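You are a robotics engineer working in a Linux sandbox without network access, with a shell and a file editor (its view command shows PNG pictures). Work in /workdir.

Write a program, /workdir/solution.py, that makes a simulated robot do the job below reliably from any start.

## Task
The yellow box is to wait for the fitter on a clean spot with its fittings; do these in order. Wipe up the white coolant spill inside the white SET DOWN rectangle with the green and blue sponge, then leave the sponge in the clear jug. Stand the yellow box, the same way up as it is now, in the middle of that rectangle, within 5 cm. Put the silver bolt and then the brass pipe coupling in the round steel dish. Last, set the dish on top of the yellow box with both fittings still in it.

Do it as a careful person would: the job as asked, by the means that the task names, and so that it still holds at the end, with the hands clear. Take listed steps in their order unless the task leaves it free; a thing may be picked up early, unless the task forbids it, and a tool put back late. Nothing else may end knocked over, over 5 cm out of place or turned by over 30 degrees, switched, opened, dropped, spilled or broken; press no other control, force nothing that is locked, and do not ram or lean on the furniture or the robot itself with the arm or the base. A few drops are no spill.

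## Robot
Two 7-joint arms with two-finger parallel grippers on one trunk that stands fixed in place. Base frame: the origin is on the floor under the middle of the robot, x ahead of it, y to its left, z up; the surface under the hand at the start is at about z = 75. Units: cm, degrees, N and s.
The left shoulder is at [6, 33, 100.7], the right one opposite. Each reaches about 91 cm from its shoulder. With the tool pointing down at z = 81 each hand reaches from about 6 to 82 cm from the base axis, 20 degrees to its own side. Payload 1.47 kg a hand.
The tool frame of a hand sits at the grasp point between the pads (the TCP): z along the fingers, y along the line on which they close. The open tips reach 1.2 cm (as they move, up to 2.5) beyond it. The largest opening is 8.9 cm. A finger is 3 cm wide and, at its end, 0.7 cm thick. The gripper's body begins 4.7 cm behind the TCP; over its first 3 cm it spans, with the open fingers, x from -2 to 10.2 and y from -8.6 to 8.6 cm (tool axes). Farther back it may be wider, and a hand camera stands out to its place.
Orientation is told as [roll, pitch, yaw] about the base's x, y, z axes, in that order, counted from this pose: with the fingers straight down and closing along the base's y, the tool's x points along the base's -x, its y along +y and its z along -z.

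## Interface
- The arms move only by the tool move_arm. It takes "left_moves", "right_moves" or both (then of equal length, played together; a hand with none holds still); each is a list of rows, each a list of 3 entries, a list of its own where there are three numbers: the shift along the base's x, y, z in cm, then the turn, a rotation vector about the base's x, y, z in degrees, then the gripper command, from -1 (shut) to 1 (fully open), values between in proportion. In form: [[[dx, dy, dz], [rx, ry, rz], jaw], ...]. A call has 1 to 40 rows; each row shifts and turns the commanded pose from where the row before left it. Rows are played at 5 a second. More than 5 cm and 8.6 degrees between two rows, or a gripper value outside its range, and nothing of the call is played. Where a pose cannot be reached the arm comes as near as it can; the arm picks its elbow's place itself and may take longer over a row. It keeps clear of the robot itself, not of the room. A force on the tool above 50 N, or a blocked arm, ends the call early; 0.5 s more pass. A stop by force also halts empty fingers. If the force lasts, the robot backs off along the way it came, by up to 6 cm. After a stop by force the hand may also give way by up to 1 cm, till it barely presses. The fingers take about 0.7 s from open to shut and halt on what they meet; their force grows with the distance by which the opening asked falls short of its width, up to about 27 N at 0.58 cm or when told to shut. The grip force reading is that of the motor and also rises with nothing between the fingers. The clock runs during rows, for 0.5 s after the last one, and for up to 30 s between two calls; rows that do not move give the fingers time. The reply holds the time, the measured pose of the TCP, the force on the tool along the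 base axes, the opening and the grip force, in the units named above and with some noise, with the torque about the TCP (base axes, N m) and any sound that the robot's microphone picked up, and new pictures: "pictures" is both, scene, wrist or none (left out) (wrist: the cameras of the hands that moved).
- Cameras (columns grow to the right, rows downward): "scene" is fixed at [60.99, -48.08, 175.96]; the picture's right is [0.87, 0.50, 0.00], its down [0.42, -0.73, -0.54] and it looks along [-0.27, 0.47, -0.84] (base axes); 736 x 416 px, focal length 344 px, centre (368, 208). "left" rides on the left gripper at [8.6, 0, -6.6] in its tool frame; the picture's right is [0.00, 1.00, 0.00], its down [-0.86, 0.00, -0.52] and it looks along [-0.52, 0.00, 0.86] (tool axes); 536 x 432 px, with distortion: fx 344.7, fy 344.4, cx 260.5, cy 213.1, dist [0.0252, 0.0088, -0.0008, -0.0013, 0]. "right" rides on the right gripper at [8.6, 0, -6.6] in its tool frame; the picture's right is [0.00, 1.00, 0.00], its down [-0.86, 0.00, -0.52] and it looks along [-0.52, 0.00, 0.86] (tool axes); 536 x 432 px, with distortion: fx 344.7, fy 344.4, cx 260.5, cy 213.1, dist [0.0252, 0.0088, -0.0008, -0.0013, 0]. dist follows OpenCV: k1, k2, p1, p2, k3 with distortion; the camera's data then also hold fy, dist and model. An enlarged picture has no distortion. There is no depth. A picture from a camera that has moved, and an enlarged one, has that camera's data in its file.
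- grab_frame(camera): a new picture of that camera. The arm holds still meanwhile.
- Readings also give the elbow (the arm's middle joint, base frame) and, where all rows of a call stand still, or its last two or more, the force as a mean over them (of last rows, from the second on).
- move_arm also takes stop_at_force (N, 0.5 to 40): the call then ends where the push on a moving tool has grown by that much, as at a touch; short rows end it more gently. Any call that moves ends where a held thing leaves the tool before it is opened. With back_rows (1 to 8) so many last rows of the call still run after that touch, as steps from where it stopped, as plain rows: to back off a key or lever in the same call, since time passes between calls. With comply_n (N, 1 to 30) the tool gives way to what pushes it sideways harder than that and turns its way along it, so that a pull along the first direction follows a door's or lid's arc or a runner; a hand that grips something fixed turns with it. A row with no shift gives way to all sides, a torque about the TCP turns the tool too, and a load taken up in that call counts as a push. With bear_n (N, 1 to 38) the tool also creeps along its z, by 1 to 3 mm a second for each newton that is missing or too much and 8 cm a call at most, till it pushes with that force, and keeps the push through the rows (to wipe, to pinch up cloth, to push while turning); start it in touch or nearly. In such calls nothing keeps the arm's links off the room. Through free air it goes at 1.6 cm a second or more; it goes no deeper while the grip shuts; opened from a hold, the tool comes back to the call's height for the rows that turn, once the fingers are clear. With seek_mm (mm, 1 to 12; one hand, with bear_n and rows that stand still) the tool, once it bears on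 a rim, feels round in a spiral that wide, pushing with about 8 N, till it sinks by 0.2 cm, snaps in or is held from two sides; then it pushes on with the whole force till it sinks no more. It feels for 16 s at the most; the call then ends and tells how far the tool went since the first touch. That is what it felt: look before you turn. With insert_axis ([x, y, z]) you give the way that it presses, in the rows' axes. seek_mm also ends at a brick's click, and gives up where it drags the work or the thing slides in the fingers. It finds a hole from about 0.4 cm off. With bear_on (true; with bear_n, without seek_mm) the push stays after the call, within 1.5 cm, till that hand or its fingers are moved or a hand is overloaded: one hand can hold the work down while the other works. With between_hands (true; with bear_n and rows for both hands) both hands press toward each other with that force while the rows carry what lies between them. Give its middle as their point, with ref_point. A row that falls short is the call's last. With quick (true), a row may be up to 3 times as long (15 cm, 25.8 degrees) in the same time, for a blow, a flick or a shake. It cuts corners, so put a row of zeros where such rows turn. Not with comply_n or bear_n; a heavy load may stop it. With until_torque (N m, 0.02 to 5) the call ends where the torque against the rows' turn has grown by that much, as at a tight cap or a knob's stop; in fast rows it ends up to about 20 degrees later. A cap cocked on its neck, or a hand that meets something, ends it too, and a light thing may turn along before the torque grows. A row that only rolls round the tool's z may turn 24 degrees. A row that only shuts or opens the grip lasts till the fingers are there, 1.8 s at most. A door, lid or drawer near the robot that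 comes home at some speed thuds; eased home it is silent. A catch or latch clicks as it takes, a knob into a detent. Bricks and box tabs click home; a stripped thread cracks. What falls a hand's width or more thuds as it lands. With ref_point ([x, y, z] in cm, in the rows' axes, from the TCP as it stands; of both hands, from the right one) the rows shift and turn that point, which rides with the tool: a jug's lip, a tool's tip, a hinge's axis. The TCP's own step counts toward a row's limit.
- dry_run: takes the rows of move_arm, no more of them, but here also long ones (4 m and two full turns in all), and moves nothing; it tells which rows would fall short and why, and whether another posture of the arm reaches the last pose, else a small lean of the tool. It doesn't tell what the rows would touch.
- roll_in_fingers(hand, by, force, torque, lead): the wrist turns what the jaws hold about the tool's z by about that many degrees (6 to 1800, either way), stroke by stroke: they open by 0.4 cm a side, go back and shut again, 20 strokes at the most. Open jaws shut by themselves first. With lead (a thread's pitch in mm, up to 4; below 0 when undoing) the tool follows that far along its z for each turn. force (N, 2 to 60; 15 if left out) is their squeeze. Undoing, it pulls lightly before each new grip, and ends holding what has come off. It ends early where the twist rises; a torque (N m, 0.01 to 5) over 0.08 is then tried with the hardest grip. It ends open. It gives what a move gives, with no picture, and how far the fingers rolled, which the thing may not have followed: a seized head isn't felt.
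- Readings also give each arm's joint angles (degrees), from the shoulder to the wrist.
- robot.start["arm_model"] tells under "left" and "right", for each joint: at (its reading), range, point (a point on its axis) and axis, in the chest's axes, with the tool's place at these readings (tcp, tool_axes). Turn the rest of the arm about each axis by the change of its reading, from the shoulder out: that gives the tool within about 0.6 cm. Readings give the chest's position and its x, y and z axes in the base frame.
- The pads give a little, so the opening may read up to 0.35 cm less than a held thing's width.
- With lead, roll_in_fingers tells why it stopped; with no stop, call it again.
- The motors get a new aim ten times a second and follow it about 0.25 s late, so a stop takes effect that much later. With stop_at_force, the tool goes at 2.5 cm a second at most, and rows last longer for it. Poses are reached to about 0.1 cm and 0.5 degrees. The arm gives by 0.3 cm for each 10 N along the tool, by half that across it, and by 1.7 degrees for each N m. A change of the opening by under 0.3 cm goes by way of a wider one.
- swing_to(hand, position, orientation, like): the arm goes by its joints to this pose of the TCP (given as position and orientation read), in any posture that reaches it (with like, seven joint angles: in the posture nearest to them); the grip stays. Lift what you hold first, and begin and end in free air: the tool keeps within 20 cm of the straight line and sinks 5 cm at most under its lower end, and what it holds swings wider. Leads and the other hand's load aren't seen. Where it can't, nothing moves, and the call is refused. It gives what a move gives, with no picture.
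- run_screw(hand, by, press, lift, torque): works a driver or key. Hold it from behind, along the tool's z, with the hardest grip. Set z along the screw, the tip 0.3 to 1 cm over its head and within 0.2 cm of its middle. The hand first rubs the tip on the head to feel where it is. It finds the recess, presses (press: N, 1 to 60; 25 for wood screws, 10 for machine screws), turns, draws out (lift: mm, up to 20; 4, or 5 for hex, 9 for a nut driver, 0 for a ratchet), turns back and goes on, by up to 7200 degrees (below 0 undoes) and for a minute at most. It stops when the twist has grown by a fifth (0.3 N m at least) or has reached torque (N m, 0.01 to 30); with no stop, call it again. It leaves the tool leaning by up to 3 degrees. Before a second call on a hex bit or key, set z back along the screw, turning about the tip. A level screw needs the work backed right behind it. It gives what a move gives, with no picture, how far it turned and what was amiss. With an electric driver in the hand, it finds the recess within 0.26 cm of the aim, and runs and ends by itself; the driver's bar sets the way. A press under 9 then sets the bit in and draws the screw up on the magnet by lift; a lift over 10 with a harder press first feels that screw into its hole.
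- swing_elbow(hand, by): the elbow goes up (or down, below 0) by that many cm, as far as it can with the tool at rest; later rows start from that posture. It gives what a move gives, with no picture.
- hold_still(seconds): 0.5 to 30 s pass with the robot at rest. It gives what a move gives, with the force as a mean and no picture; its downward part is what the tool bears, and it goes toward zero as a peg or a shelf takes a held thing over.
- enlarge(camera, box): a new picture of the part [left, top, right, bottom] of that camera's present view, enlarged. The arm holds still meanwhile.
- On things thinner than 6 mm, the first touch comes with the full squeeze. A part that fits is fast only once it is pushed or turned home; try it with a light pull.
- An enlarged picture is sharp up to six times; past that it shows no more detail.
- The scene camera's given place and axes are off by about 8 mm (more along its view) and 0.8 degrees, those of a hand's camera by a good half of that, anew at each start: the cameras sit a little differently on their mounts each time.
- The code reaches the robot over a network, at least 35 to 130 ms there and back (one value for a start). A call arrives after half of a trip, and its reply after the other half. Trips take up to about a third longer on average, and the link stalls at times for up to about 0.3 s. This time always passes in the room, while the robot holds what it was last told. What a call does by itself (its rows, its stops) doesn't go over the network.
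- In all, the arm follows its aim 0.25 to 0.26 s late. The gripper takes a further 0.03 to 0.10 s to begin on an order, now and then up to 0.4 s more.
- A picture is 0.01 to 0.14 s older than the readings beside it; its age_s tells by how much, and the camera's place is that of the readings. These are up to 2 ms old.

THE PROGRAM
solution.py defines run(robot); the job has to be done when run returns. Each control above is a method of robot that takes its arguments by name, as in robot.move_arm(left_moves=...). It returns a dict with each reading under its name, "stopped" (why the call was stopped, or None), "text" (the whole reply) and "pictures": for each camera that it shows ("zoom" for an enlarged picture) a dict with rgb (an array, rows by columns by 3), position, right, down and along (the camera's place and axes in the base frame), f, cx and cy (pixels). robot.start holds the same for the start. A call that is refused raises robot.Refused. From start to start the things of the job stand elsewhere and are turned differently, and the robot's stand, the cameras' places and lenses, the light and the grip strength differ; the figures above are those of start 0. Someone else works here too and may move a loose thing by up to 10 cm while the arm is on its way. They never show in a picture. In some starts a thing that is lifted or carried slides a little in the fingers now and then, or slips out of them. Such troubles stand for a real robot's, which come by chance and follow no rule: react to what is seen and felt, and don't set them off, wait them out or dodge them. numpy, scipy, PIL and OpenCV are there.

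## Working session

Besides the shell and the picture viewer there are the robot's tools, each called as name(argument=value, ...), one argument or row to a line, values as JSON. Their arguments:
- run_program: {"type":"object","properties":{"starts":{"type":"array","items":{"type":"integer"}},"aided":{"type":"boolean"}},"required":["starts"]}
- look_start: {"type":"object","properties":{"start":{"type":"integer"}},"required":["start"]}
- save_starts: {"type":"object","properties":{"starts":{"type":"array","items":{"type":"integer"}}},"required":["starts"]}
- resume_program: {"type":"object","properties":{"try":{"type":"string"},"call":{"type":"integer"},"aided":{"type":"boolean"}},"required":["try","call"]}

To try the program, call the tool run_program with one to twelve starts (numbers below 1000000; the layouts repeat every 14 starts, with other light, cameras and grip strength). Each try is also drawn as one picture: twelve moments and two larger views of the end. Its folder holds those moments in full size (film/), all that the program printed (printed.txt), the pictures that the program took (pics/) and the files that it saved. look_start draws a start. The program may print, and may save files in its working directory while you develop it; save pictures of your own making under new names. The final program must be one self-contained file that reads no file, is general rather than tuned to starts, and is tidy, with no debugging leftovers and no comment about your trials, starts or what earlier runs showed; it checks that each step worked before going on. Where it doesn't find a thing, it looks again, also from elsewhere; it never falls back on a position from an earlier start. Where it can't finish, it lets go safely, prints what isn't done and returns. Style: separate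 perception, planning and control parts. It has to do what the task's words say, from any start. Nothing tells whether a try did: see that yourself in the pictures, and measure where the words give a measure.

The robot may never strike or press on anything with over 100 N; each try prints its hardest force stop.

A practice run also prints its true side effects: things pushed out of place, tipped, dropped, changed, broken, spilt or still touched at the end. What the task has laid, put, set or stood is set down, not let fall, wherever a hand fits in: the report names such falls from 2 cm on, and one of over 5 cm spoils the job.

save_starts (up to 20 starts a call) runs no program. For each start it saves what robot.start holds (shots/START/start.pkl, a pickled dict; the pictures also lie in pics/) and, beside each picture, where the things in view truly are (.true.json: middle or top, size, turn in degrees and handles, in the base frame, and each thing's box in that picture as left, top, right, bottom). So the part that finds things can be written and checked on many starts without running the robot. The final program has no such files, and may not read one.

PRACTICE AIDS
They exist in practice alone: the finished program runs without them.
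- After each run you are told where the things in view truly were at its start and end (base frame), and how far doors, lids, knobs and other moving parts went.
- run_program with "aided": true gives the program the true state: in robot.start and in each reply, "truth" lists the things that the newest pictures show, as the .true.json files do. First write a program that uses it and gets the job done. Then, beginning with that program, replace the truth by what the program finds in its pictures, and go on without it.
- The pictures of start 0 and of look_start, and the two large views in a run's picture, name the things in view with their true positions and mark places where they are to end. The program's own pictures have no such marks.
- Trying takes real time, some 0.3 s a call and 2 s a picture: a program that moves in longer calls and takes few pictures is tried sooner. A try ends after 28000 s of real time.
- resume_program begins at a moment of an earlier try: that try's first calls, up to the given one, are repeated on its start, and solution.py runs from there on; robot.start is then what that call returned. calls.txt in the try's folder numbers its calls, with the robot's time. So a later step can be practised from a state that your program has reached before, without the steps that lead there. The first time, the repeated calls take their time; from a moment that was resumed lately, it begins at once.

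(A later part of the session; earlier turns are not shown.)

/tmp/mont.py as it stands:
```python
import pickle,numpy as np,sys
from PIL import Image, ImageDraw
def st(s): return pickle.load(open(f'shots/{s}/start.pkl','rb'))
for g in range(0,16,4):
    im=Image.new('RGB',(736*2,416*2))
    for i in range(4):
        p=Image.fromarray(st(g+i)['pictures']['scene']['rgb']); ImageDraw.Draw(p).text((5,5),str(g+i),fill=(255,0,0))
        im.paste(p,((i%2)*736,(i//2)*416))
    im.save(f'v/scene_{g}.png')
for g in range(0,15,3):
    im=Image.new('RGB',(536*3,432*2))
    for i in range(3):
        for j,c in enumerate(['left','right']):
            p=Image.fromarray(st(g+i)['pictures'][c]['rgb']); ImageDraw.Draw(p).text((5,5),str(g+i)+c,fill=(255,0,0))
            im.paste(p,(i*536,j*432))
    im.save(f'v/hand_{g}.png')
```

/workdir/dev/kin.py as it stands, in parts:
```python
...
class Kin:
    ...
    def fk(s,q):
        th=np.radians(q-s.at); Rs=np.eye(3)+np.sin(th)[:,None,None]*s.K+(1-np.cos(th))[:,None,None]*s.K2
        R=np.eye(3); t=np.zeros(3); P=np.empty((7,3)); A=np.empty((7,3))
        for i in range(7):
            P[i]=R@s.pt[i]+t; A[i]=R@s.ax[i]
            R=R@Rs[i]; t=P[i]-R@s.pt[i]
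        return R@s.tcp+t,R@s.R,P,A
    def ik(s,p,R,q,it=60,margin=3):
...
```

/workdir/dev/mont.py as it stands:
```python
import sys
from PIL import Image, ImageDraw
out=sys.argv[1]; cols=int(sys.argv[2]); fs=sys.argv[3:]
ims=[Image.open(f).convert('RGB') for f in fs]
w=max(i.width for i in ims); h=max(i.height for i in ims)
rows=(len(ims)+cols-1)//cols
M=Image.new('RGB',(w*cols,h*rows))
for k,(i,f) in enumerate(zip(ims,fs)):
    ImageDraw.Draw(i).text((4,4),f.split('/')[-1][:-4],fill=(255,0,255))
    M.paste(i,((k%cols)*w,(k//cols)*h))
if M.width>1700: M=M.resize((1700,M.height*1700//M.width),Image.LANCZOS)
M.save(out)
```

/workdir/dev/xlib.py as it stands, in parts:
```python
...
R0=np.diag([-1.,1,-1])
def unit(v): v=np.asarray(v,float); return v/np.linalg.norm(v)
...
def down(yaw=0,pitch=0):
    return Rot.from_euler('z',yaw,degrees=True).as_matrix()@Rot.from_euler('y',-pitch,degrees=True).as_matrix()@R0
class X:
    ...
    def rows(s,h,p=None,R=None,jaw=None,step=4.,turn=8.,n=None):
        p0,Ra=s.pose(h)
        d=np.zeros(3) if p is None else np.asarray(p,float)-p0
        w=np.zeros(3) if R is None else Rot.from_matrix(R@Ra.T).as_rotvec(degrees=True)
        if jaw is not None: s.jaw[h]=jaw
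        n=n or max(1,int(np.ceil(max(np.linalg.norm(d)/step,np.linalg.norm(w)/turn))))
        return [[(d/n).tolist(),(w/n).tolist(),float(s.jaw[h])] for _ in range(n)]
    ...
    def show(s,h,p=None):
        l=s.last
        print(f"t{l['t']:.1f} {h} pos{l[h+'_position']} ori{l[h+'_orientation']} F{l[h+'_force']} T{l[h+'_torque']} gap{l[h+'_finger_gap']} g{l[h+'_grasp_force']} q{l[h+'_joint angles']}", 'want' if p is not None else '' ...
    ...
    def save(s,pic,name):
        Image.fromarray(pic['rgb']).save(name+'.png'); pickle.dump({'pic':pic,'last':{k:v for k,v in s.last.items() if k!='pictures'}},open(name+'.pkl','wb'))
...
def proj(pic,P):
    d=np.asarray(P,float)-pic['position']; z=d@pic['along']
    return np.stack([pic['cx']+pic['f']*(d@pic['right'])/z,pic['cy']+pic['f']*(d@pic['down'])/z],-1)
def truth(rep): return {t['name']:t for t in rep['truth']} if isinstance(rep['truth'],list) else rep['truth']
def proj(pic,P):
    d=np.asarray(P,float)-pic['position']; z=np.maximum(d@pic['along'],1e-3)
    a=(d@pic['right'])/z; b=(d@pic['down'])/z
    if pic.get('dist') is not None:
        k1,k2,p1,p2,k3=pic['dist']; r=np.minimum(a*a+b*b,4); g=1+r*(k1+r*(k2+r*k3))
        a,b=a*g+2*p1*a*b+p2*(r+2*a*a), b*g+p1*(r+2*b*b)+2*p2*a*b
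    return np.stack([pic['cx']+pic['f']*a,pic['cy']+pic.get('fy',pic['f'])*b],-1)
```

run_program(
  starts=[3],
  aided=true,
)

```text
start 3: the program ran to its end; ended at 58 s after 38 calls; force stops 0; side effects: sponge is still touched; picture: runs/004_start3/film.png
truly, at the start (base frame, cm): sponge middle [50.3, 3.7, 76.6]; measuring jug middle [41.8, 24.0, 82.2], turned 132.0 degrees; yellow box middle [62.0, -32.8, 85.8], turned 0.0 degrees; fixture table set-down area top [66.0, 12.0, 75.0], turned -180.0 degrees; bolt middle [45.9, -13.3, 75.9], turned 125.0 degrees; steel parts dish middle [38.3, -28.3, 77.1], turned -116.0 degrees; brass coupling middle [35.6, 4.9, 76.4], turned 143.0 degrees
truly, at the end (base frame, cm): sponge middle [43.7, 22.9, 98.6]; measuring jug middle [43.4, 28.4, 82.2], turned 137.0 degrees; yellow box middle [62.0, -32.8, 85.8], turned 0.0 degrees; fixture table set-down area top [66.0, 12.0, 75.0], turned -180.0 degrees; bolt middle [45.9, -13.3, 75.9], turned 125.0 degrees; steel parts dish middle [38.3, -28.3, 77.1], turned -116.0 degrees; brass coupling middle [35.6, 4.9, 76.4], turned 143.0 degrees; outer green start button middle [62.5, 43.7, 81.8], slid to -0.0 (shut 0.0, open 0.4); blue reset button middle [68.5, 43.7, 81.8], slid to -0.0 (shut 0.0, open 0.4); red emergency stop middle [75.5, 43.7, 83.6], slid to 0.0 (shut 0.0, open 0.8)
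truly, parts that move: outer green start button slides from 0 (shut) to 4 (open) mm: -0 at the start, -0 to -0 on the way, -0 at the end; blue reset button slides from 0 (shut) to 4 (open) mm: -0 at the start, -0 to -0 on the way, -0 at the end; red emergency stop slides from 0 (shut) to 8 (open) mm: 0 at the start, 0 to 0 on the way, 0 at the end; power switch turns from 0 (shut) to 90 (open) degrees: 90 at the start, 90 to 90 on the way, 90 at the end
-0.02, 0.02, 0.0] gap4.67 g5.8 q[25.2, 45.9, -2.6, 76.0, 2.1, 58.2, -162.4] want [66.   7.  81.1] 
t32.5 left pos[65.96, 7.04, 79.11] ori[0.1, 0.1, -4.7] F[0.4, -0.1, 0.2] T[0.0, 0.04, 0.0] gap4.67 g5.7 q[25.0, 47.3, -2.3, 77.0, 2.0, 55.8, -162.4] want [66.   7.  79.1] 
t34.4 left pos[65.98, 7.05, 79.15] ori[0.1, 0.0, -4.7] F[-0.4, 0.1, -0.3] T[-0.02, 0.01, 0.01] gap8.88 g0.0 q[25.0, 47.3, -2.3, 77.0, 2.0, 55.8, -162.4]   
t36.5 left pos[65.83, 6.89, 94.02] ori[0.1, 0.1, -4.7] F[0.0, -0.3, 0.3] T[-0.01, 0.01, 0.03] gap8.88 g0.1 q[24.0, 39.3, -0.7, 65.6, 0.4, 75.2, -161.3] want [66.   7.  94.1] 
t40.0 left pos[62.2, 7.49, 99.69] ori[0.2, 0.3, 84.9] F[0.4, 1.1, -0.8] T[-0.02, 0.03, 0.03] gap8.88 g0.0 q[35.0, 30.4, -15.6, 71.7, 8.2, 79.0, -75.2] want [62.   7.3 99.7] 
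t43.8 left pos[61.89, 7.34, 99.76] ori[-0.1, -0.3, 174.1] F[0.1, 0.3, 0.1] T[0.03, 0.07, -0.03] gap8.88 g0.1 q[46.6, 32.8, -32.7, 71.7, 17.2, 80.6, 9.3] want [62.   7.3 99.7] 
t46.1 left pos[62.05, 7.36, 92.82] ori[-0.4, 59.8, 174.7] F[0.2, 0.6, 0.8] T[-0.01, -0.03, 0.03] gap8.88 g0.0 q[92.1, 43.1, -71.7, 132.9, -12.1, -23.6, 55.7] want [62.   7.3 92.7] 
t47.5 left pos[61.96, 7.3, 80.71] ori[0.5, 60.2, 175.5] F[-0.3, -0.8, 0.0] T[0.02, 0.05, 0.0] gap8.88 g0.0 q[83.4, 63.0, -58.4, 129.4, 0.0, -35.5, 61.3] want [62.   7.3 80.7] 
t49.8 left pos[62.13, 7.39, 77.59] ori[0.4, 60.2, 175.4] F[0.0, -0.3, 0.1] T[0.02, -0.02, 0.0] gap8.88 g0.1 q[81.6, 68.1, -55.6, 127.0, 3.2, -37.2, 62.1] want [62.   7.3 77.7] 
t52.2 left pos[62.11, 7.35, 77.72] ori[0.6, 60.6, 175.5] F[-1.0, 0.6, 3.6] T[-0.01, -0.05, -0.02] gap3.39 g8.8 q[81.8, 68.3, -55.8, 127.1, 3.6, -37.5, 62.2]   
r1 [{'name': 'sponge', 'centre': [66.4, 7.0, 76.6], 'corners': [[70.6, 3.6, 77.9], [71.1, 9.6, 77.9], [62.0, 9.1, 75.3], [61.7, 5.6, 75.3]], 'top_z': 78.3}]
t55.2 left pos[61.92, 7.5, 102.69] ori[0.6, 60.4, 175.5] F[0.3, 0.1, -0.4] T[-0.02, 0.0, -0.02] gap3.39 g8.1 q[105.5, 29.6, -85.3, 131.3, -11.6, -11.0, 44.7] want [ 62.    7.3 102.7] 
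r2 [{'name': 'sponge', 'centre': [66.2, 7.1, 101.2], 'corners': [[70.5, 3.7, 102.3], [71.0, 9.7, 102.3], [61.8, 9.2, 100.3], [61.5, 5.5, 100.3]], 'top_z': 103.1}]
t57.9 left pos[42.73, 22.99, 103.05] ori[0.1, 0.1, 174.8] F[0.6, 0.2, -0.5] T[-0.02, 0.04, -0.01] gap3.39 g8.4 q[147.7, 25.9, -140.5, 125.2, 16.7, 75.8, -5.2] want [ 42.8  23.  103. ] 
r3 [{'name': 'sponge', 'centre': [43.7, 22.9, 98.6], 'corners': [[46.6, 19.7, 95.2], [47.2, 25.7, 95.3], [40.7, 25.0, 102.1], [40.4, 21.4, 102.1]], 'top_z': 103.5}]
```

```bash
cd /workdir/runs/004_start3; head -22 printed.txt | cut -c1-130; python3 ../../dev/mont.py /workdir/v/a.png 3 w0.png w1.png w2.png w3.png w4.png w5.png r1.png r1l.png r2.png r3.png r3l.png film/$(ls film | sed -n 9p)
```

```text
t1.8 left pos[50.34, 3.71, 105.05] ori[0.1, -0.1, 41.9] F[0.5, -0.3, 0.4] T[0.05, 0.01, -0.01] gap8.88 g0.1 q[47.4, 10.8, -15.7, 9
t4.2 left pos[50.45, 3.7, 78.41] ori[0.1, -0.1, 41.8] F[0.1, 0.0, 0.3] T[0.05, 0.0, 0.0] gap8.88 g0.1 q[45.7, 27.3, -13.0, 113.6, 
t6.0 left pos[50.48, 3.68, 78.69] ori[-0.1, -0.2, 41.8] F[0.3, 0.9, 2.8] T[-0.05, 0.01, 0.01] gap4.69 g7.0 q[45.8, 27.0, -13.0, 11
t7.1 left pos[50.22, 3.74, 80.78] ori[0.0, -0.2, 41.8] F[-0.6, 0.1, -0.6] T[0.02, 0.03, -0.02] gap4.65 g5.7 q[46.1, 24.2, -13.3, 1
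t8.9 left pos[65.94, 2.02, 80.94] ori[-0.1, 0.2, 0.4] F[0.3, 0.7, 0.1] T[0.02, -0.02, 0.0] gap4.65 g5.6 q[30.3, 51.2, -4.9, 67.2, 
w0 [{'name': 'sponge', 'centre': [65.8, 2.0, 78.5], 'corners': [[61.5, -1.1, 77.3], [70.1, -1.1, 77.2], [70.1, 5.2, 77.2], [61.5, 
t11.4 left pos[65.98, 1.98, 78.85] ori[-0.1, 0.0, 0.0] F[0.1, -0.9, 1.5] T[-0.02, 0.0, -0.02] gap4.71 g7.0 q[30.0, 52.8, -4.3, 67.
t14.8 left pos[65.86, 21.96, 78.88] ori[-0.2, 0.0, 0.0] F[-0.2, -0.1, 1.8] T[-0.02, -0.03, -0.01] gap4.71 g7.0 q[14.9, 38.8, -5.6,
w1 [{'name': 'sponge', 'centre': [65.8, 21.9, 76.7], 'corners': [[61.4, 18.8, 75.5], [70.1, 18.8, 75.5], [70.2, 24.9, 75.4], [61.4
t18.8 left pos[66.18, 1.99, 78.84] ori[0.0, 0.1, 0.0] F[0.1, 0.5, 3.4] T[0.04, 0.03, 0.05] gap4.71 g6.7 q[28.1, 53.2, -1.4, 67.1, 
w2 [{'name': 'sponge', 'centre': [66.0, 2.1, 76.7], 'corners': [[61.6, -1.0, 75.4], [70.4, -1.0, 75.4], [70.4, 5.1, 75.4], [61.7, 
t20.1 left pos[63.52, 2.0, 78.8] ori[-0.1, 0.0, 0.0] F[0.9, -0.2, 3.2] T[0.01, -0.03, -0.03] gap4.71 g6.9 q[29.0, 47.5, -1.0, 77.3
t23.5 left pos[63.35, 22.02, 78.88] ori[-0.2, 0.1, 0.0] F[-0.7, -0.9, 2.1] T[-0.01, -0.01, -0.01] gap4.71 g6.5 q[14.5, 34.5, -4.2,
w3 [{'name': 'sponge', 'centre': [63.3, 22.0, 76.7], 'corners': [[58.9, 18.9, 75.4], [67.6, 18.8, 75.5], [67.7, 25.0, 75.4], [58.9
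t25.3 left pos[68.66, 22.08, 78.81] ori[-0.1, 0.2, 0.0] F[-1.5, 0.3, 2.2] T[0.01, 0.05, 0.01] gap4.71 g6.9 q[12.5, 44.1, -3.5, 83.
t28.8 left pos[68.32, 1.93, 78.85] ori[0.0, 0.1, 0.0] F[-0.2, 0.5, 1.2] T[0.0, 0.0, 0.0] gap4.71 g5.9 q[27.4, 59.0, -1.8, 56.5, 1.
w4 [{'name': 'sponge', 'centre': [68.2, 1.9, 76.7], 'corners': [[63.8, -1.1, 75.4], [72.6, -1.2, 75.4], [72.6, 5.0, 75.4], [63.9, 
t30.4 left pos[66.1, 2.08, 80.89] ori[-0.1, 0.1, 0.0] F[0.6, 0.4, 0.1] T[-0.04, 0.02, -0.03] gap4.67 g5.5 q[28.2, 51.2, -1.6, 67.0
t31.6 left pos[66.05, 6.97, 81.19] ori[0.0, 0.0, -4.7] F[0.8, -0.8, 0.1] T[-0.02, 0.02, 0.0] gap4.67 g5.8 q[25.2, 45.9, -2.6, 76.0
t32.5 left pos[65.96, 7.04, 79.11] ori[0.1, 0.1, -4.7] F[0.4, -0.1, 0.2] T[0.0, 0.04, 0.0] gap4.67 g5.7 q[25.0, 47.3, -2.3, 77.0, 
t34.4 left pos[65.98, 7.05, 79.15] ori[0.1, 0.0, -4.7] F[-0.4, 0.1, -0.3] T[-0.02, 0.01, 0.01] gap8.88 g0.0 q[25.0, 47.3, -2.3, 77
t36.5 left pos[65.83, 6.89, 94.02] ori[0.1, 0.1, -4.7] F[0.0, -0.3, 0.3] T[-0.01, 0.01, 0.03] gap8.88 g0.1 q[24.0, 39.3, -0.7, 65.
```

View /workdir/v/a.png

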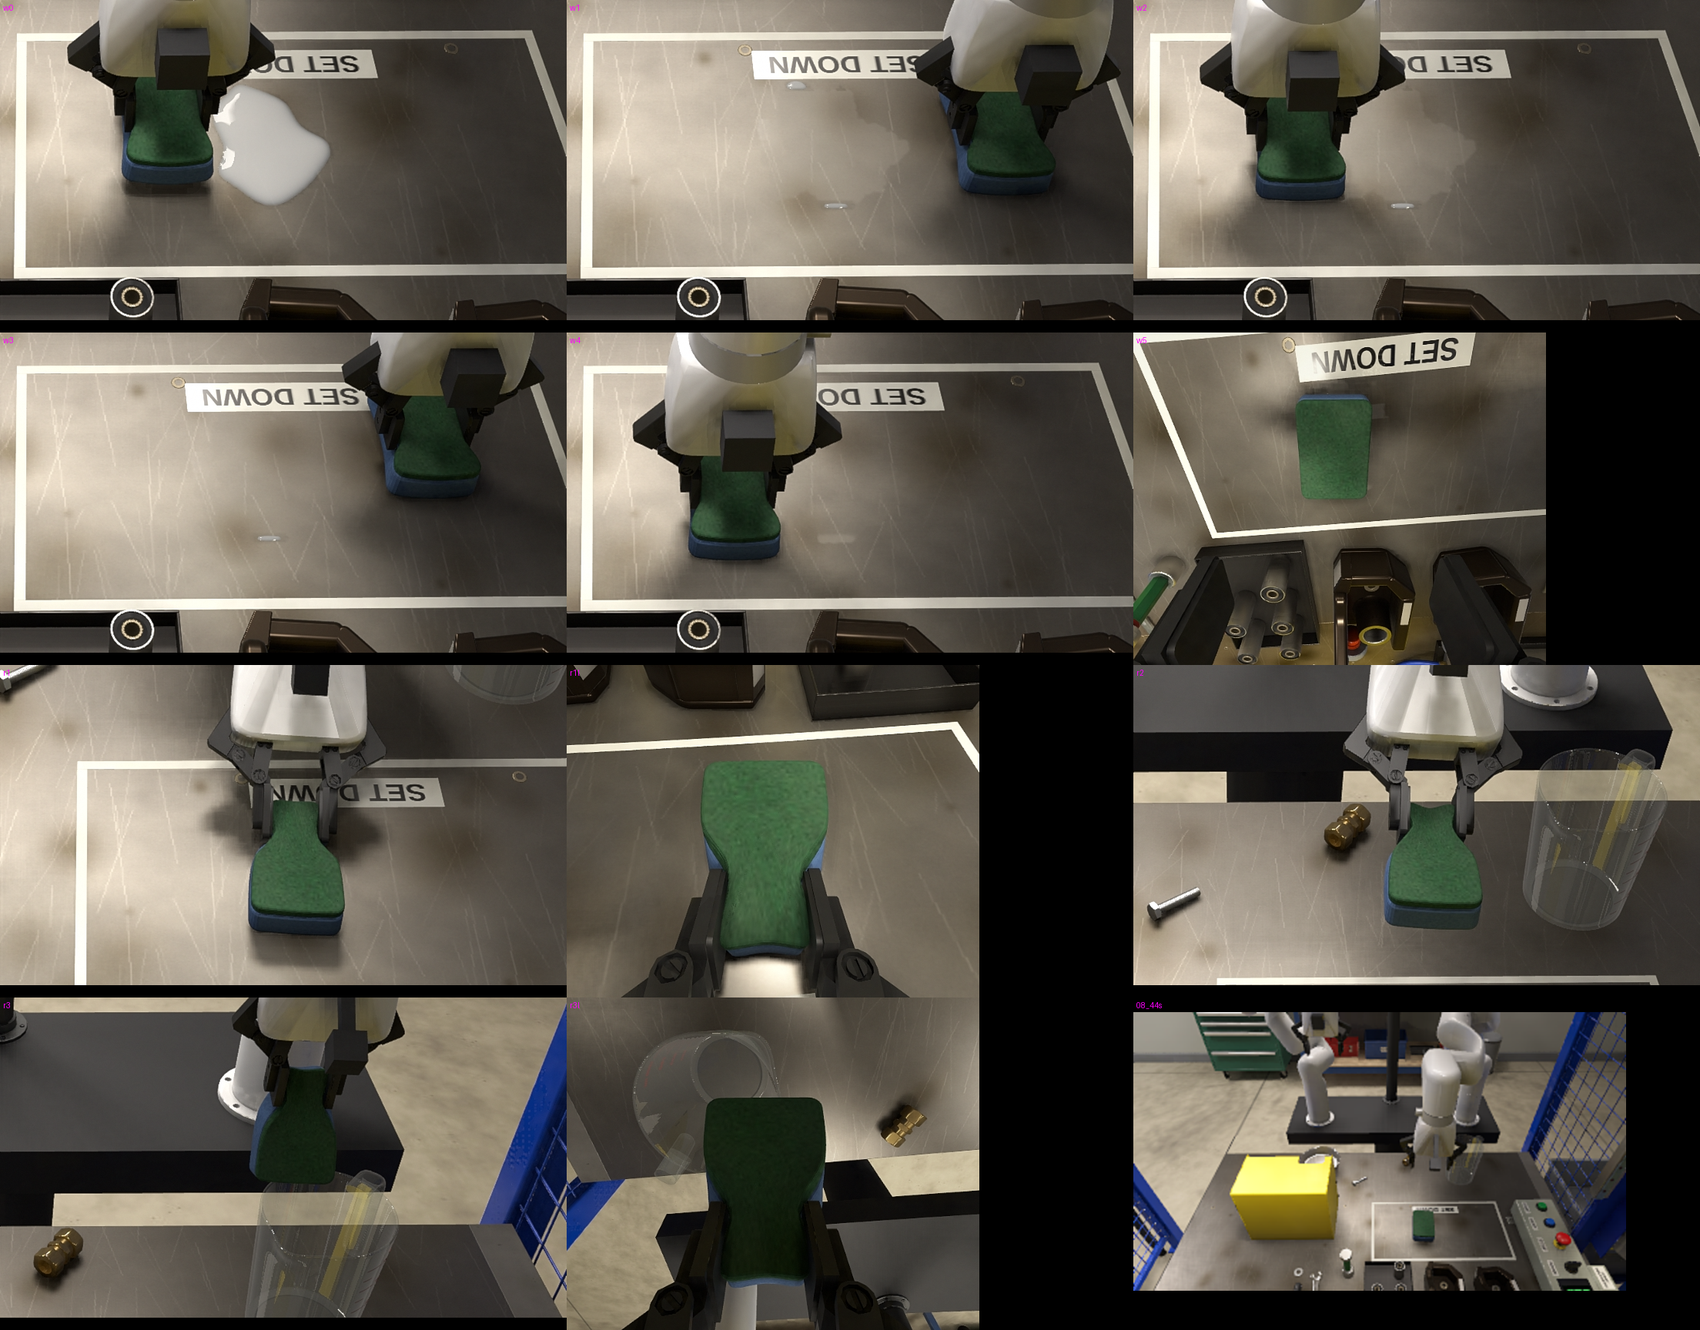

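```bash
cd /workdir/dev && cat > /tmp/cmp.py <<'E'
import sys; sys.path.insert(0,'/workdir/dev')
from kin import *; from xlib import *
import re
np.set_printoptions(precision=1,suppress=True,linewidth=170)
st=pickle.load(open('/workdir/shots/3/start.pkl','rb'))
K={h:Kin(st['arm_model'][h],np.array(st['chest position'])) for h in('left','right')}
def follow(k,q,p,R,n=30):
    p0,Ra,_,_=k.fk(q); w=Rot.from_matrix(R@Ra.T).as_rotvec()
    for i in range(1,n+1):
        q2=k.ik(p0+(p-p0)*i/n,Rot.from_rotvec(w*i/n).as_matrix()@Ra,q,margin=0)
        if q2 is None: return q
        q=q2
    return q
for run in ('002','003','004'):
  q={h:K[h].at.copy() for h in K}
  for line in open(f'/workdir/runs/{run}_start3/printed.txt'):
    m=re.match(r't([\d.]+) (\w+) pos(\[.*?\]) ori(\[.*?\]).* q(\[.*?\])',line)
    if not m: continue
    h=m[2]; p=np.array(eval(m[3])); R=Rot.from_euler('xyz',eval(m[4]),degrees=True).as_matrix()@R0; qa=np.array(eval(m[5]))
    if abs(qa-q[h]).max()>8:
        qp=follow(K[h],q[h],p,R); P=K[h].fk(qa)[2]
        print(run,m[1],h,qa,'err',qp-qa,'elbow',P[3],'wrist',P[4])
    q[h]=qa
E
python3 /tmp/cmp.py; cat /workdir/runs/004_start3/calls.txt | head -5 | cut -c1-200
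```

```text
002 2.6 left [  44.    -9.3  -18.5  133.4  -31.4   19.4 -142.5] err [ 1.  -0.1 -0.9  0.   0.1  0.1 -0.2] elbow [  7.3  34.1 130.4] wrist [ 36.4  19.3 117.4]
002 13.6 left [ 32.4  -8.7  -7.1 133.8 -26.9  17.8 -55.8] err [ 0.8 -0.  -0.8 -0.  -0.1 -0.  -0. ] elbow [  7.   33.2 130.5] wrist [ 36.2  19.  117.1]
002 18.0 right [  56.6  -58.1  -33.8  138.6  -39.8   77.7 -144.3] err [ 0.6 -0.3 -0.3 -0.1 -0.4  0.4  0.5] elbow [ -4.  -53.4 119.9] wrist [ 25.7 -37.2 129.1]
002 19.9 right [  57.7  -39.4  -21.4  142.6  -38.4   66.1 -107.3] err [-0.2 -0.   0.1  0.1  0.  -0.1 -0.1] elbow [ -0.3 -46.5 126.5] wrist [ 26.  -23.3 125. ]
003 2.9 left [  46.6   16.6  -14.1  110.1    5.1   53.7 -108. ] err [ 2.   0.1 -2.2  0.1  0.7 -0.1 -0.5] elbow [ 16.   24.2 127.3] wrist [ 43.6   7.5 113.4]
003 5.2 left [  46.1   27.8  -13.4  114.    10.    39.1 -111.6] err [-1.1 -0.1  1.2  0.1 -1.  -0.1  0.8] elbow [ 19.5  20.7 124.3] wrist [ 43.6   7.2 102.6]
003 26.2 left [  39.2  -38.1  -24.2  111.7  -15.4  103.7 -164. ] err [ 0.6 -0.4 -0.2  0.1 -0.3  0.1  0.3] elbow [ -3.7  43.7 126.7] wrist [ 27.2  36.9 142. ]
003 31.1 right [ 106.6  -88.3 -103.2  166.3  -12.2  -93.2 -175.5] err [-86.4 106.3  78.8   3.3   4.1   0.9  87.2] elbow [ 19.3 -59.6 100.4] wrist [ 24.9 -25.3  95.9]
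003 33.2 right [ 118.6  -71.5 -108.1  146.8   -7.4  -84.1 -154.4] err [ -4.5 -17.5   8.4   0.7  -1.1   2.2 -19.3] elbow [ 23.9 -55.5 108.5] wrist [ 35.1 -25.8  93.3]
003 54.5 right [ 108.9  -78.2 -106.4  165.9  -11.8  -94.7 -164.6] err [ 4.8 10.8 -4.  -2.9  1.7 -0.3 12.1] elbow [ 20.2 -58.8 105.3] wrist [ 24.9 -25.7  94.5]
004 1.8 left [  47.4   10.8  -15.7   90.3    2.8   79.3 -106.6] err [ 1.   0.  -1.1  0.2  0.2 -0.1 -0.2] elbow [ 14.1  26.3 128.6] wrist [ 43.9   7.6 129.8]
004 4.2 left [  45.7   27.3  -13.   113.6    9.    40.1 -111. ] err [ 0.1  0.   0.  -0.   0.   0.   0.1] elbow [ 19.4  21.  124.4] wrist [ 43.7   7.2 103.1]
004 8.9 left [  30.3   51.2   -4.9   67.2    4.5   61.9 -154.5] err [-0.  -0.2  0.   0.3 -0.  -0.2  0. ] elbow [ 28.8  20.2 115. ] wrist [ 59.2   5.3 105.6]
004 14.8 left [  14.9   38.8   -5.6   92.5    4.9   48.9 -172.6] err [ 0.7  0.  -0.7  0.1  0.6 -0.  -0.3] elbow [ 27.8  27.7 120.3] wrist [ 58.4  23.1 103.6]
004 18.8 left [  28.1   53.2   -1.4   67.1    1.3   59.8 -153.3] err [ 1.4  0.  -2.2 -0.1  2.1  0.1 -1.1] elbow [ 29.5  20.6 114.1] wrist [ 59.4   5.4 103.5]
004 20.1 left [  29.    47.5   -1.    77.3    1.    55.1 -152.2] err [ 0.2  0.1 -0.3 -0.1  0.3  0.2 -0.2] elbow [ 28.1  20.9 116.6] wrist [ 56.8   5.6 103.5]
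004 23.5 left [  14.5   34.5   -4.2   99.9    3.6   45.8 -171.6] err [-1.  -0.1  1.1 -0.  -0.9  0.   0.7] elbow [ 26.4  28.1 121.9] wrist [ 55.9  23.2 103.5]
004 25.3 left [  12.5   44.1   -3.5   83.3    3.3   52.8 -172. ] err [ 0.5  0.  -0.7  0.   0.5  0.1 -0.3] elbow [ 29.7  28.1 118.1] wrist [ 61.2  23.2 103.5]
004 28.8 left [  27.4   59.    -1.8   56.5    1.8   64.6 -154.3] err [ 0.2 -0.2 -0.2  0.3  0.2 -0.2 -0. ] elbow [ 30.8  20.3 111.3] wrist [ 61.5   5.3 103.6]
004 30.4 left [  28.2   51.2   -1.6   67.     1.5   61.8 -153.5] err [ 0.1  0.1 -0.2 -0.2  0.3  0.1 -0.1] elbow [ 29.1  20.8 115. ] wrist [ 59.3   5.5 105.6]
004 31.6 left [  25.2   45.9   -2.6   76.     2.1   58.2 -162.4] err [-1.  -0.1  1.4  0.1 -1.1 -0.1  0.6] elbow [ 28.5  22.7 117.3] wrist [ 59.1   9.9 105.8]
004 36.5 left [  24.    39.3   -0.7   65.6    0.4   75.2 -161.3] err [ 1.2  0.  -1.8  0.1  1.2 -0.1 -0.6] elbow [ 26.7  23.9 120.1] wrist [ 58.9   9.9 118.7]
004 40.0 left [ 35.   30.4 -15.6  71.7   8.2  79.  -75.2] err [-0.1 -0.   0.1  0.   0.1  0.  -0.1] elbow [ 22.5  23.1 123.4] wrist [ 55.2  10.2 124.4]
004 43.8 left [ 46.6  32.8 -32.7  71.7  17.2  80.6   9.3] err [-1.8 -0.6  2.9  0.1 -1.6 -0.3  0.9] elbow [ 21.5  20.7 123. ] wrist [ 54.7   9.3 124.5]
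004 46.1 left [ 92.1  43.1 -71.7 132.9 -12.1 -23.6  55.7] err [-0.5 -1.2  1.7  0.2  3.9  0.3 -4.4] elbow [ 10.2  11.6 121. ] wrist [ 39.2  15.6 101.6]
004 47.5 left [ 83.4  63.  -58.4 129.4   0.  -35.5  61.3] err [ 0.5  0.8 -1.1  0.  -1.5  0.   2.1] elbow [ 13.6   6.3 111.6] wrist [39.4 15.9 89.8]
004 55.2 left [105.5  29.6 -85.3 131.3 -11.6 -11.   44.7] err [-0.2  0.1 -0.2 -0.1 -1.6 -0.2  1.5] elbow [  7.1  17.3 126. ] wrist [ 38.3  15.  110.1]
004 57.9 left [ 147.7   25.9 -140.5  125.2   16.7   75.8   -5.2] err [ 15.7  -4.1 -12.5   0.4  -6.5  -1.7   6. ] elbow [  0.1  25.3 128.8] wrist [ 35.1  23.  127.7]
1 1.8 s move_arm
2 4.2 s move_arm
3 6.0 s move_arm
4 7.1 s move_arm
5 8.9 s move_arm
```

View /workdir/runs/004_start3/film.png

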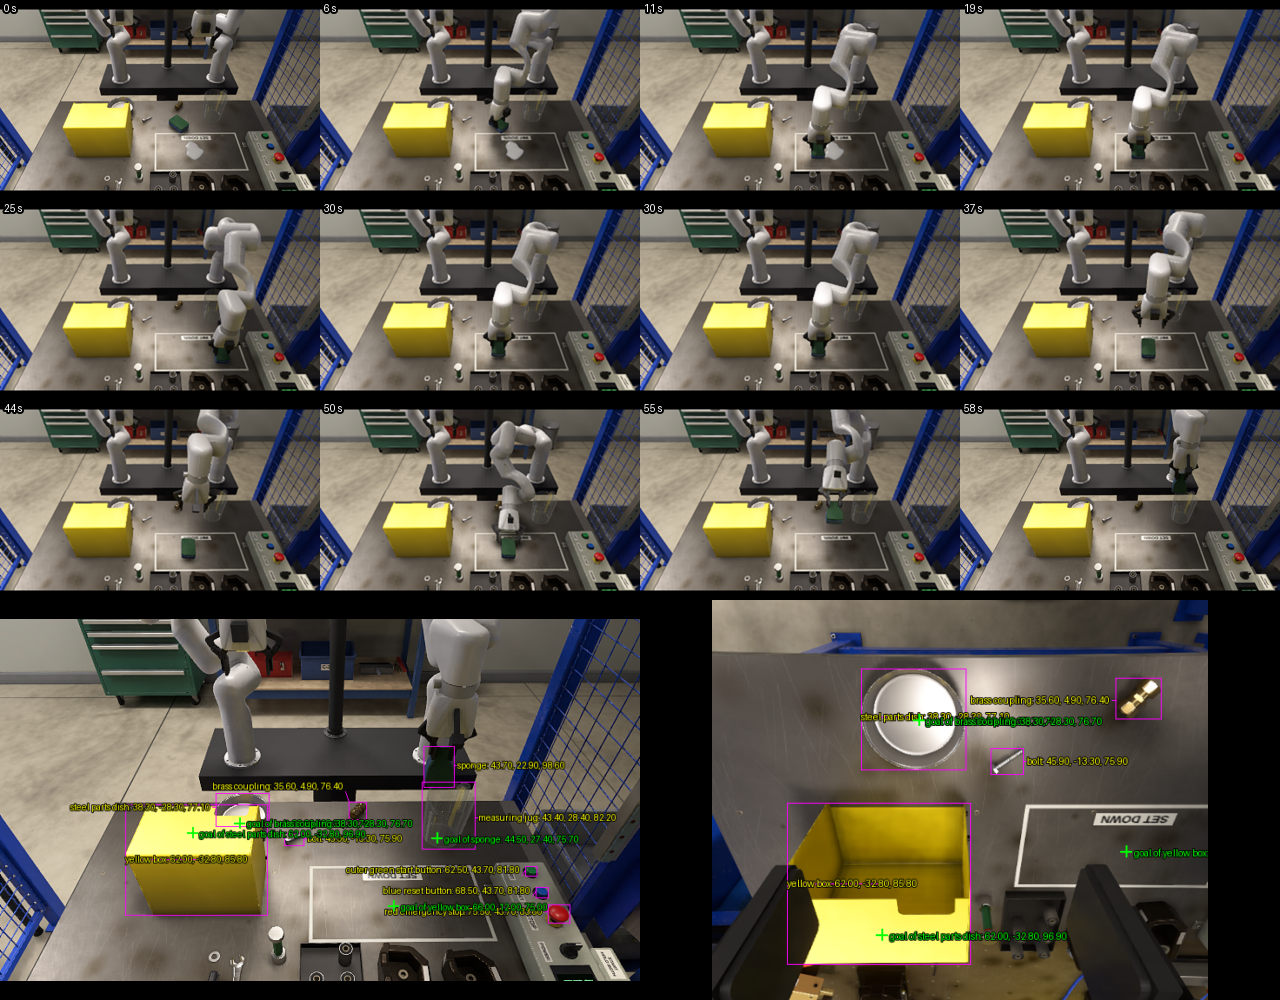

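```bash
cd /workdir; cat > /tmp/m.py <<'E'
import sys; sys.path.insert(0,'/workdir/dev')
from xlib import *
import cv2
def rect(pic,O,U,V,ur,vr,ppc=5,g=10):
    us=np.arange(ur[0],ur[1],1/ppc); vs=np.arange(vr[0],vr[1],1/ppc)
    P=O+us[None,:,None]*U+vs[:,None,None]*V
    q=proj(pic,P).astype(np.float32)
    im=cv2.remap(pic['rgb'],q[...,0],q[...,1],cv2.INTER_CUBIC)
    im=(255*(im/255.)**0.7).astype(np.uint8); ov=im.copy()
    for u in range(ur[0],ur[1]+1):
        x=int((u-ur[0])*ppc)
        if u%g==0: cv2.line(ov,(x,0),(x,im.shape[0]),(0,255,255) if u else (255,0,0),1); cv2.putText(im,str(u),(x+2,12),0,0.4,(255,0,255),1);cv2.putText(ov,str(u),(x+2,12),0,0.4,(255,0,255),1)
    for v in range(vr[0],vr[1]+1):
        y=int((v-vr[0])*ppc)
        if v%g==0: cv2.line(ov,(0,y),(im.shape[1],y),(0,255,255) if v else (255,0,0),1); cv2.putText(im,str(v),(2,y-2),0,0.4,(255,0,255),1);cv2.putText(ov,str(v),(2,y-2),0,0.4,(255,0,255),1)
    return (im//2+ov//2)
ex,ey,ez=np.eye(3)
L=lambda s:pickle.load(open(f'/workdir/shots/{s}/start.pkl','rb'))['pictures']
a=rect(L(1)['scene'],np.array([66,12,75]),ey,ex,(-95,65),(-60,40))
b=rect(L(8)['scene'],np.array([66,17,75]),ey,ex,(-95,65),(-60,40))
c=rect(L(1)['scene'],np.array([66,12,0]),ey,ex,(-160,160),(-180,20),2.5,20)
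d=rect(L(8)['scene'],np.array([66,17,0]),ey,ex,(-160,160),(-180,20),2.5,20)
Image.fromarray(np.vstack([np.hstack([a,b]),np.hstack([c,d])])).save('/workdir/v/a.png')
def tri(obs):
    A=np.zeros((3,3)); B=np.zeros(3)
    for s,(u,v) in obs:
        p=L(s)['scene']; d=unit(p['along']+p['right']*(u-p['cx'])/p['f']+p['down']*(v-p['cy'])/p['f']); M=np.eye(3)-np.outer(d,d); A+=M; B+=M@p['position']
    return np.linalg.solve(A,B)
print('pole foot',tri([(3,(1121-736,546-416)),(2,(460,558-416)),(4,(319,168)),(8,(355,121))]))
E
python3 /tmp/m.py
```

```text
pole foot [-6.89923341  0.13374652 75.96016563]
```

View /workdir/v/a.png

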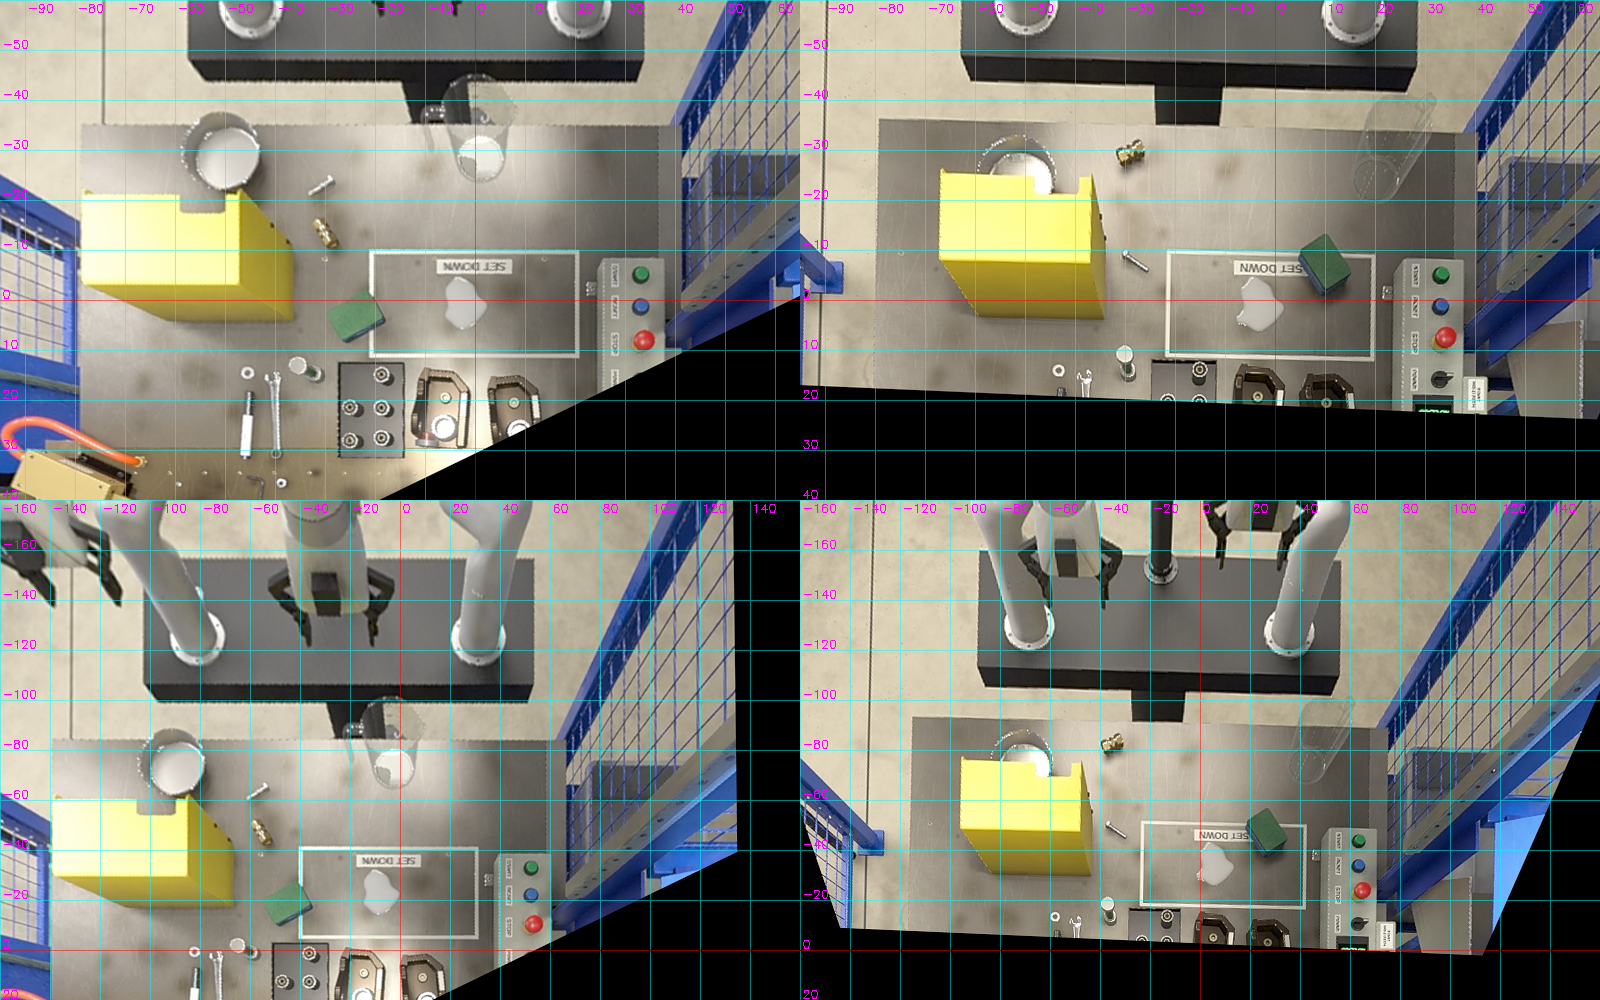

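```bash
cd /workdir/dev && cat > e4.py <<'E'
def run(robot):
    x=X(robot); T=truth(robot.start); log=[]
    g=np.array(T['fixture table set-down area']['top']); g[2]=0
    def keep(tag,r):
        for c,p in r['pictures'].items():
            log.append(dict(tag=tag,cam=c,pic=p,last={k:v for k,v in r.items() if k not in('pictures','text','arm_model')}))
    keep('V0',robot.start)
    def both(tag,L,Rr,pics='wrist'):
        n=max(len(x.rows('left',*L)),len(x.rows('right',*Rr)))
        z=[[[0,0,0],[0,0,0],1.]]
        x.last=robot.move_arm(left_moves=x.rows('left',*L,n=n)+z,right_moves=x.rows('right',*Rr,n=n)+z,pictures=pics)
        x.show('left',L[0]); x.show('right',Rr[0]); keep(tag,x.last)
    def tool(yaw,lean): return Rot.from_euler('y',-lean,degrees=True).as_matrix()@down(yaw)
    both('V1',(g+[-20,8,120],tool(0,-18)),(g+[-20,-48,120],tool(0,-18)))
    both('V1b',(g+[-14,14,114],tool(90,0)),(g+[-22,-36,118],tool(35,0)),'none')
    both('V2',(g+[-6,10,110],tool(178,20)),(g+[-20,-22,118],down(70,-10)))
    j=np.array(T['measuring jug']['centre']); d=np.array(T['steel parts dish']['centre']); j[2]=d[2]=0
    both('C1',(j+[-1,0,103],tool(178,0)),(d+[6,0,104],tool(0,0)))
    b=np.array(T['bolt']['centre']); c=np.array(T['brass coupling']['centre']); b[2]=c[2]=0
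    both('C1b',(j+[0,3,112],tool(90,0)),(d+[6,0,110],tool(0,0)),'none')
    both('C2',(g+[-18,20,110],tool(20,-18)),(b+[0,0,104],tool(0,0)))
    pickle.dump(log,open('log.pkl','wb'))
E
cat xlib.py e4.py > ../solution.py
```

```text
(no output)
```

run_program(
  starts=[100],
  aided=true,
)

```text
start 100: the program ran to its end; ended at 19 s after 6 calls; force stops 0; side effects: sponge was laid on the spill, not wiped over it; picture: runs/005_start100/film.png
truly, at the start (base frame, cm): sponge middle [52.2, 27.3, 76.6]; measuring jug middle [37.2, 16.8, 82.2], turned 88.0 degrees; yellow box middle [62.0, -25.7, 85.8], turned 0.0 degrees; fixture table set-down area top [66.0, 22.0, 75.0], turned 180.0 degrees; bolt middle [38.6, -7.7, 75.9], turned 178.0 degrees; steel parts dish middle [40.4, -29.3, 77.1], turned 54.0 degrees; brass coupling middle [48.5, -7.9, 76.4], turned 98.0 degrees
truly, at the end (base frame, cm): sponge middle [52.2, 27.3, 76.6]; measuring jug middle [37.2, 16.8, 82.2], turned 88.0 degrees; yellow box middle [62.0, -25.7, 85.8], turned 0.0 degrees; fixture table set-down area top [66.0, 22.0, 75.0], turned 180.0 degrees; bolt middle [38.6, -7.7, 75.9], turned 178.0 degrees; steel parts dish middle [40.4, -29.3, 77.1], turned 54.0 degrees; brass coupling middle [48.5, -7.9, 76.4], turned 98.0 degrees; outer green start button middle [62.5, 53.7, 81.8], slid to -0.0 (shut 0.0, open 0.4); blue reset button middle [68.5, 53.7, 81.8], slid to -0.0 (shut 0.0, open 0.4); red emergency stop middle [75.5, 53.7, 83.6], slid to 0.0 (shut 0.0, open 0.8)
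truly, parts that move: outer green start button slides from 0 (shut) to 4 (open) mm: -0 at the start, -0 to -0 on the way, -0 at the end; blue reset button slides from 0 (shut) to 4 (open) mm: -0 at the start, -0 to -0 on the way, -0 at the end; red emergency stop slides from 0 (shut) to 8 (open) mm: 0 at the start, 0 to 0 on the way, 0 at the end; power switch turns from 0 (shut) to 90 (open) degrees: 90 at the start, 90 to 90 on the way, 90 at the end
t2.1 left pos[46.14, 29.88, 120.08] ori[0.1, 18.0, -0.1] F[-0.3, -0.2, -0.6] T[-0.02, 0.02, 0.02] gap8.88 g0.0 q[-0.6, 9.5, 5.3, 64.0, 0.5, 124.5, -175.2] want [ 46.  30. 120.] 
t2.1 right pos[46.31, -26.13, 119.93] ori[0.1, 18.1, 0.0] F[-0.4, 0.0, -0.6] T[-0.03, 0.01, -0.02] gap8.9 g0.1 q[29.2, 11.9, -27.0, 62.4, 7.3, 125.0, -174.9] want [ 46. -26. 120.] 
t7.5 left pos[51.9, 36.04, 113.82] ori[0.0, 0.0, 90.1] F[0.1, 0.6, 0.3] T[0.0, -0.01, 0.0] gap8.88 g0.0 q[-3.5, -1.9, -0.3, 90.9, 0.0, 91.0, -93.7] want [ 52.  36. 114.] 
t7.5 right pos[43.69, -13.84, 117.96] ori[-0.3, 0.1, 35.0] F[-0.1, 0.4, 1.0] T[0.02, 0.02, -0.03] gap8.9 g0.1 q[-45.3, 46.7, 121.3, 85.3, -43.9, 115.9, -151.3] want [ 44. -14. 118.] 
t10.2 left pos[59.37, 32.45, 110.45] ori[-2.2, 18.4, 170.2] F[0.4, 0.4, -1.2] T[0.02, -0.02, -0.06] gap8.88 g0.0 q[-3.5, -4.0, 3.7, 104.8, 1.3, 60.6, -9.7] want [ 60.  32. 110.] 
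t10.2 right pos[45.54, -2.31, 118.03] ori[-0.4, 8.3, 64.0] F[0.5, 0.0, -0.6] T[0.05, -0.02, -0.01] gap8.9 g0.0 q[8.4, 57.5, 123.1, 47.4, -82.9, 142.9, -175.4] want [ 46.   0. 118.] 
t13.0 left pos[36.16, 16.69, 102.73] ori[0.3, 0.3, 177.9] F[0.1, -0.7, -0.2] T[0.02, 0.01, 0.03] gap8.88 g0.1 q[6.4, -28.4, 17.8, 132.5, 8.8, 74.5, 17.7] want [ 36.2  16.8 103. ] 
t13.0 right pos[46.19, -29.09, 104.17] ori[0.2, 0.1, -0.1] F[-0.8, -0.2, 0.4] T[0.01, 0.0, 0.02] gap8.9 g0.0 q[-47.3, 96.3, 140.8, 110.8, -74.6, 139.3, -112.3] want [ 46.4 -29.3 104. ] 
t16.0 left pos[37.21, 19.75, 112.18] ori[-0.2, 0.0, 90.0] F[-0.2, 0.0, -0.2] T[-0.02, 0.01, 0.01] gap8.88 g0.0 q[22.3, -25.9, 0.6, 116.3, 0.1, 89.4, -67.2] want [ 37.2  19.8 112. ] 
t16.0 right pos[46.73, -29.62, 109.78] ori[-0.2, -0.3, -0.1] F[0.2, -0.7, -1.2] T[0.01, 0.02, 0.02] gap8.9 g0.0 q[-44.8, 87.5, 143.6, 100.8, -72.4, 141.4, -114.3] want [ 46.4 -29.3 110. ] 
t18.7 left pos[48.03, 42.17, 109.67] ori[6.3, 16.8, 20.7] F[0.1, -0.2, 0.1] T[-0.03, -0.01, 0.06] gap8.88 g0.0 q[16.8, 7.6, -29.9, 85.8, -0.4, 105.0, -173.7] want [ 48.  42. 110.] 
t18.7 right pos[38.48, -7.81, 103.87] ori[0.0, 0.0, 0.3] F[-0.5, -0.3, 0.4] T[0.01, 0.02, -0.04] gap8.9 g0.2 q[-25.2, 86.4, 131.3, 111.2, -68.4, 126.3, -85.8] want [ 38.6  -7.7 104. ]
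```

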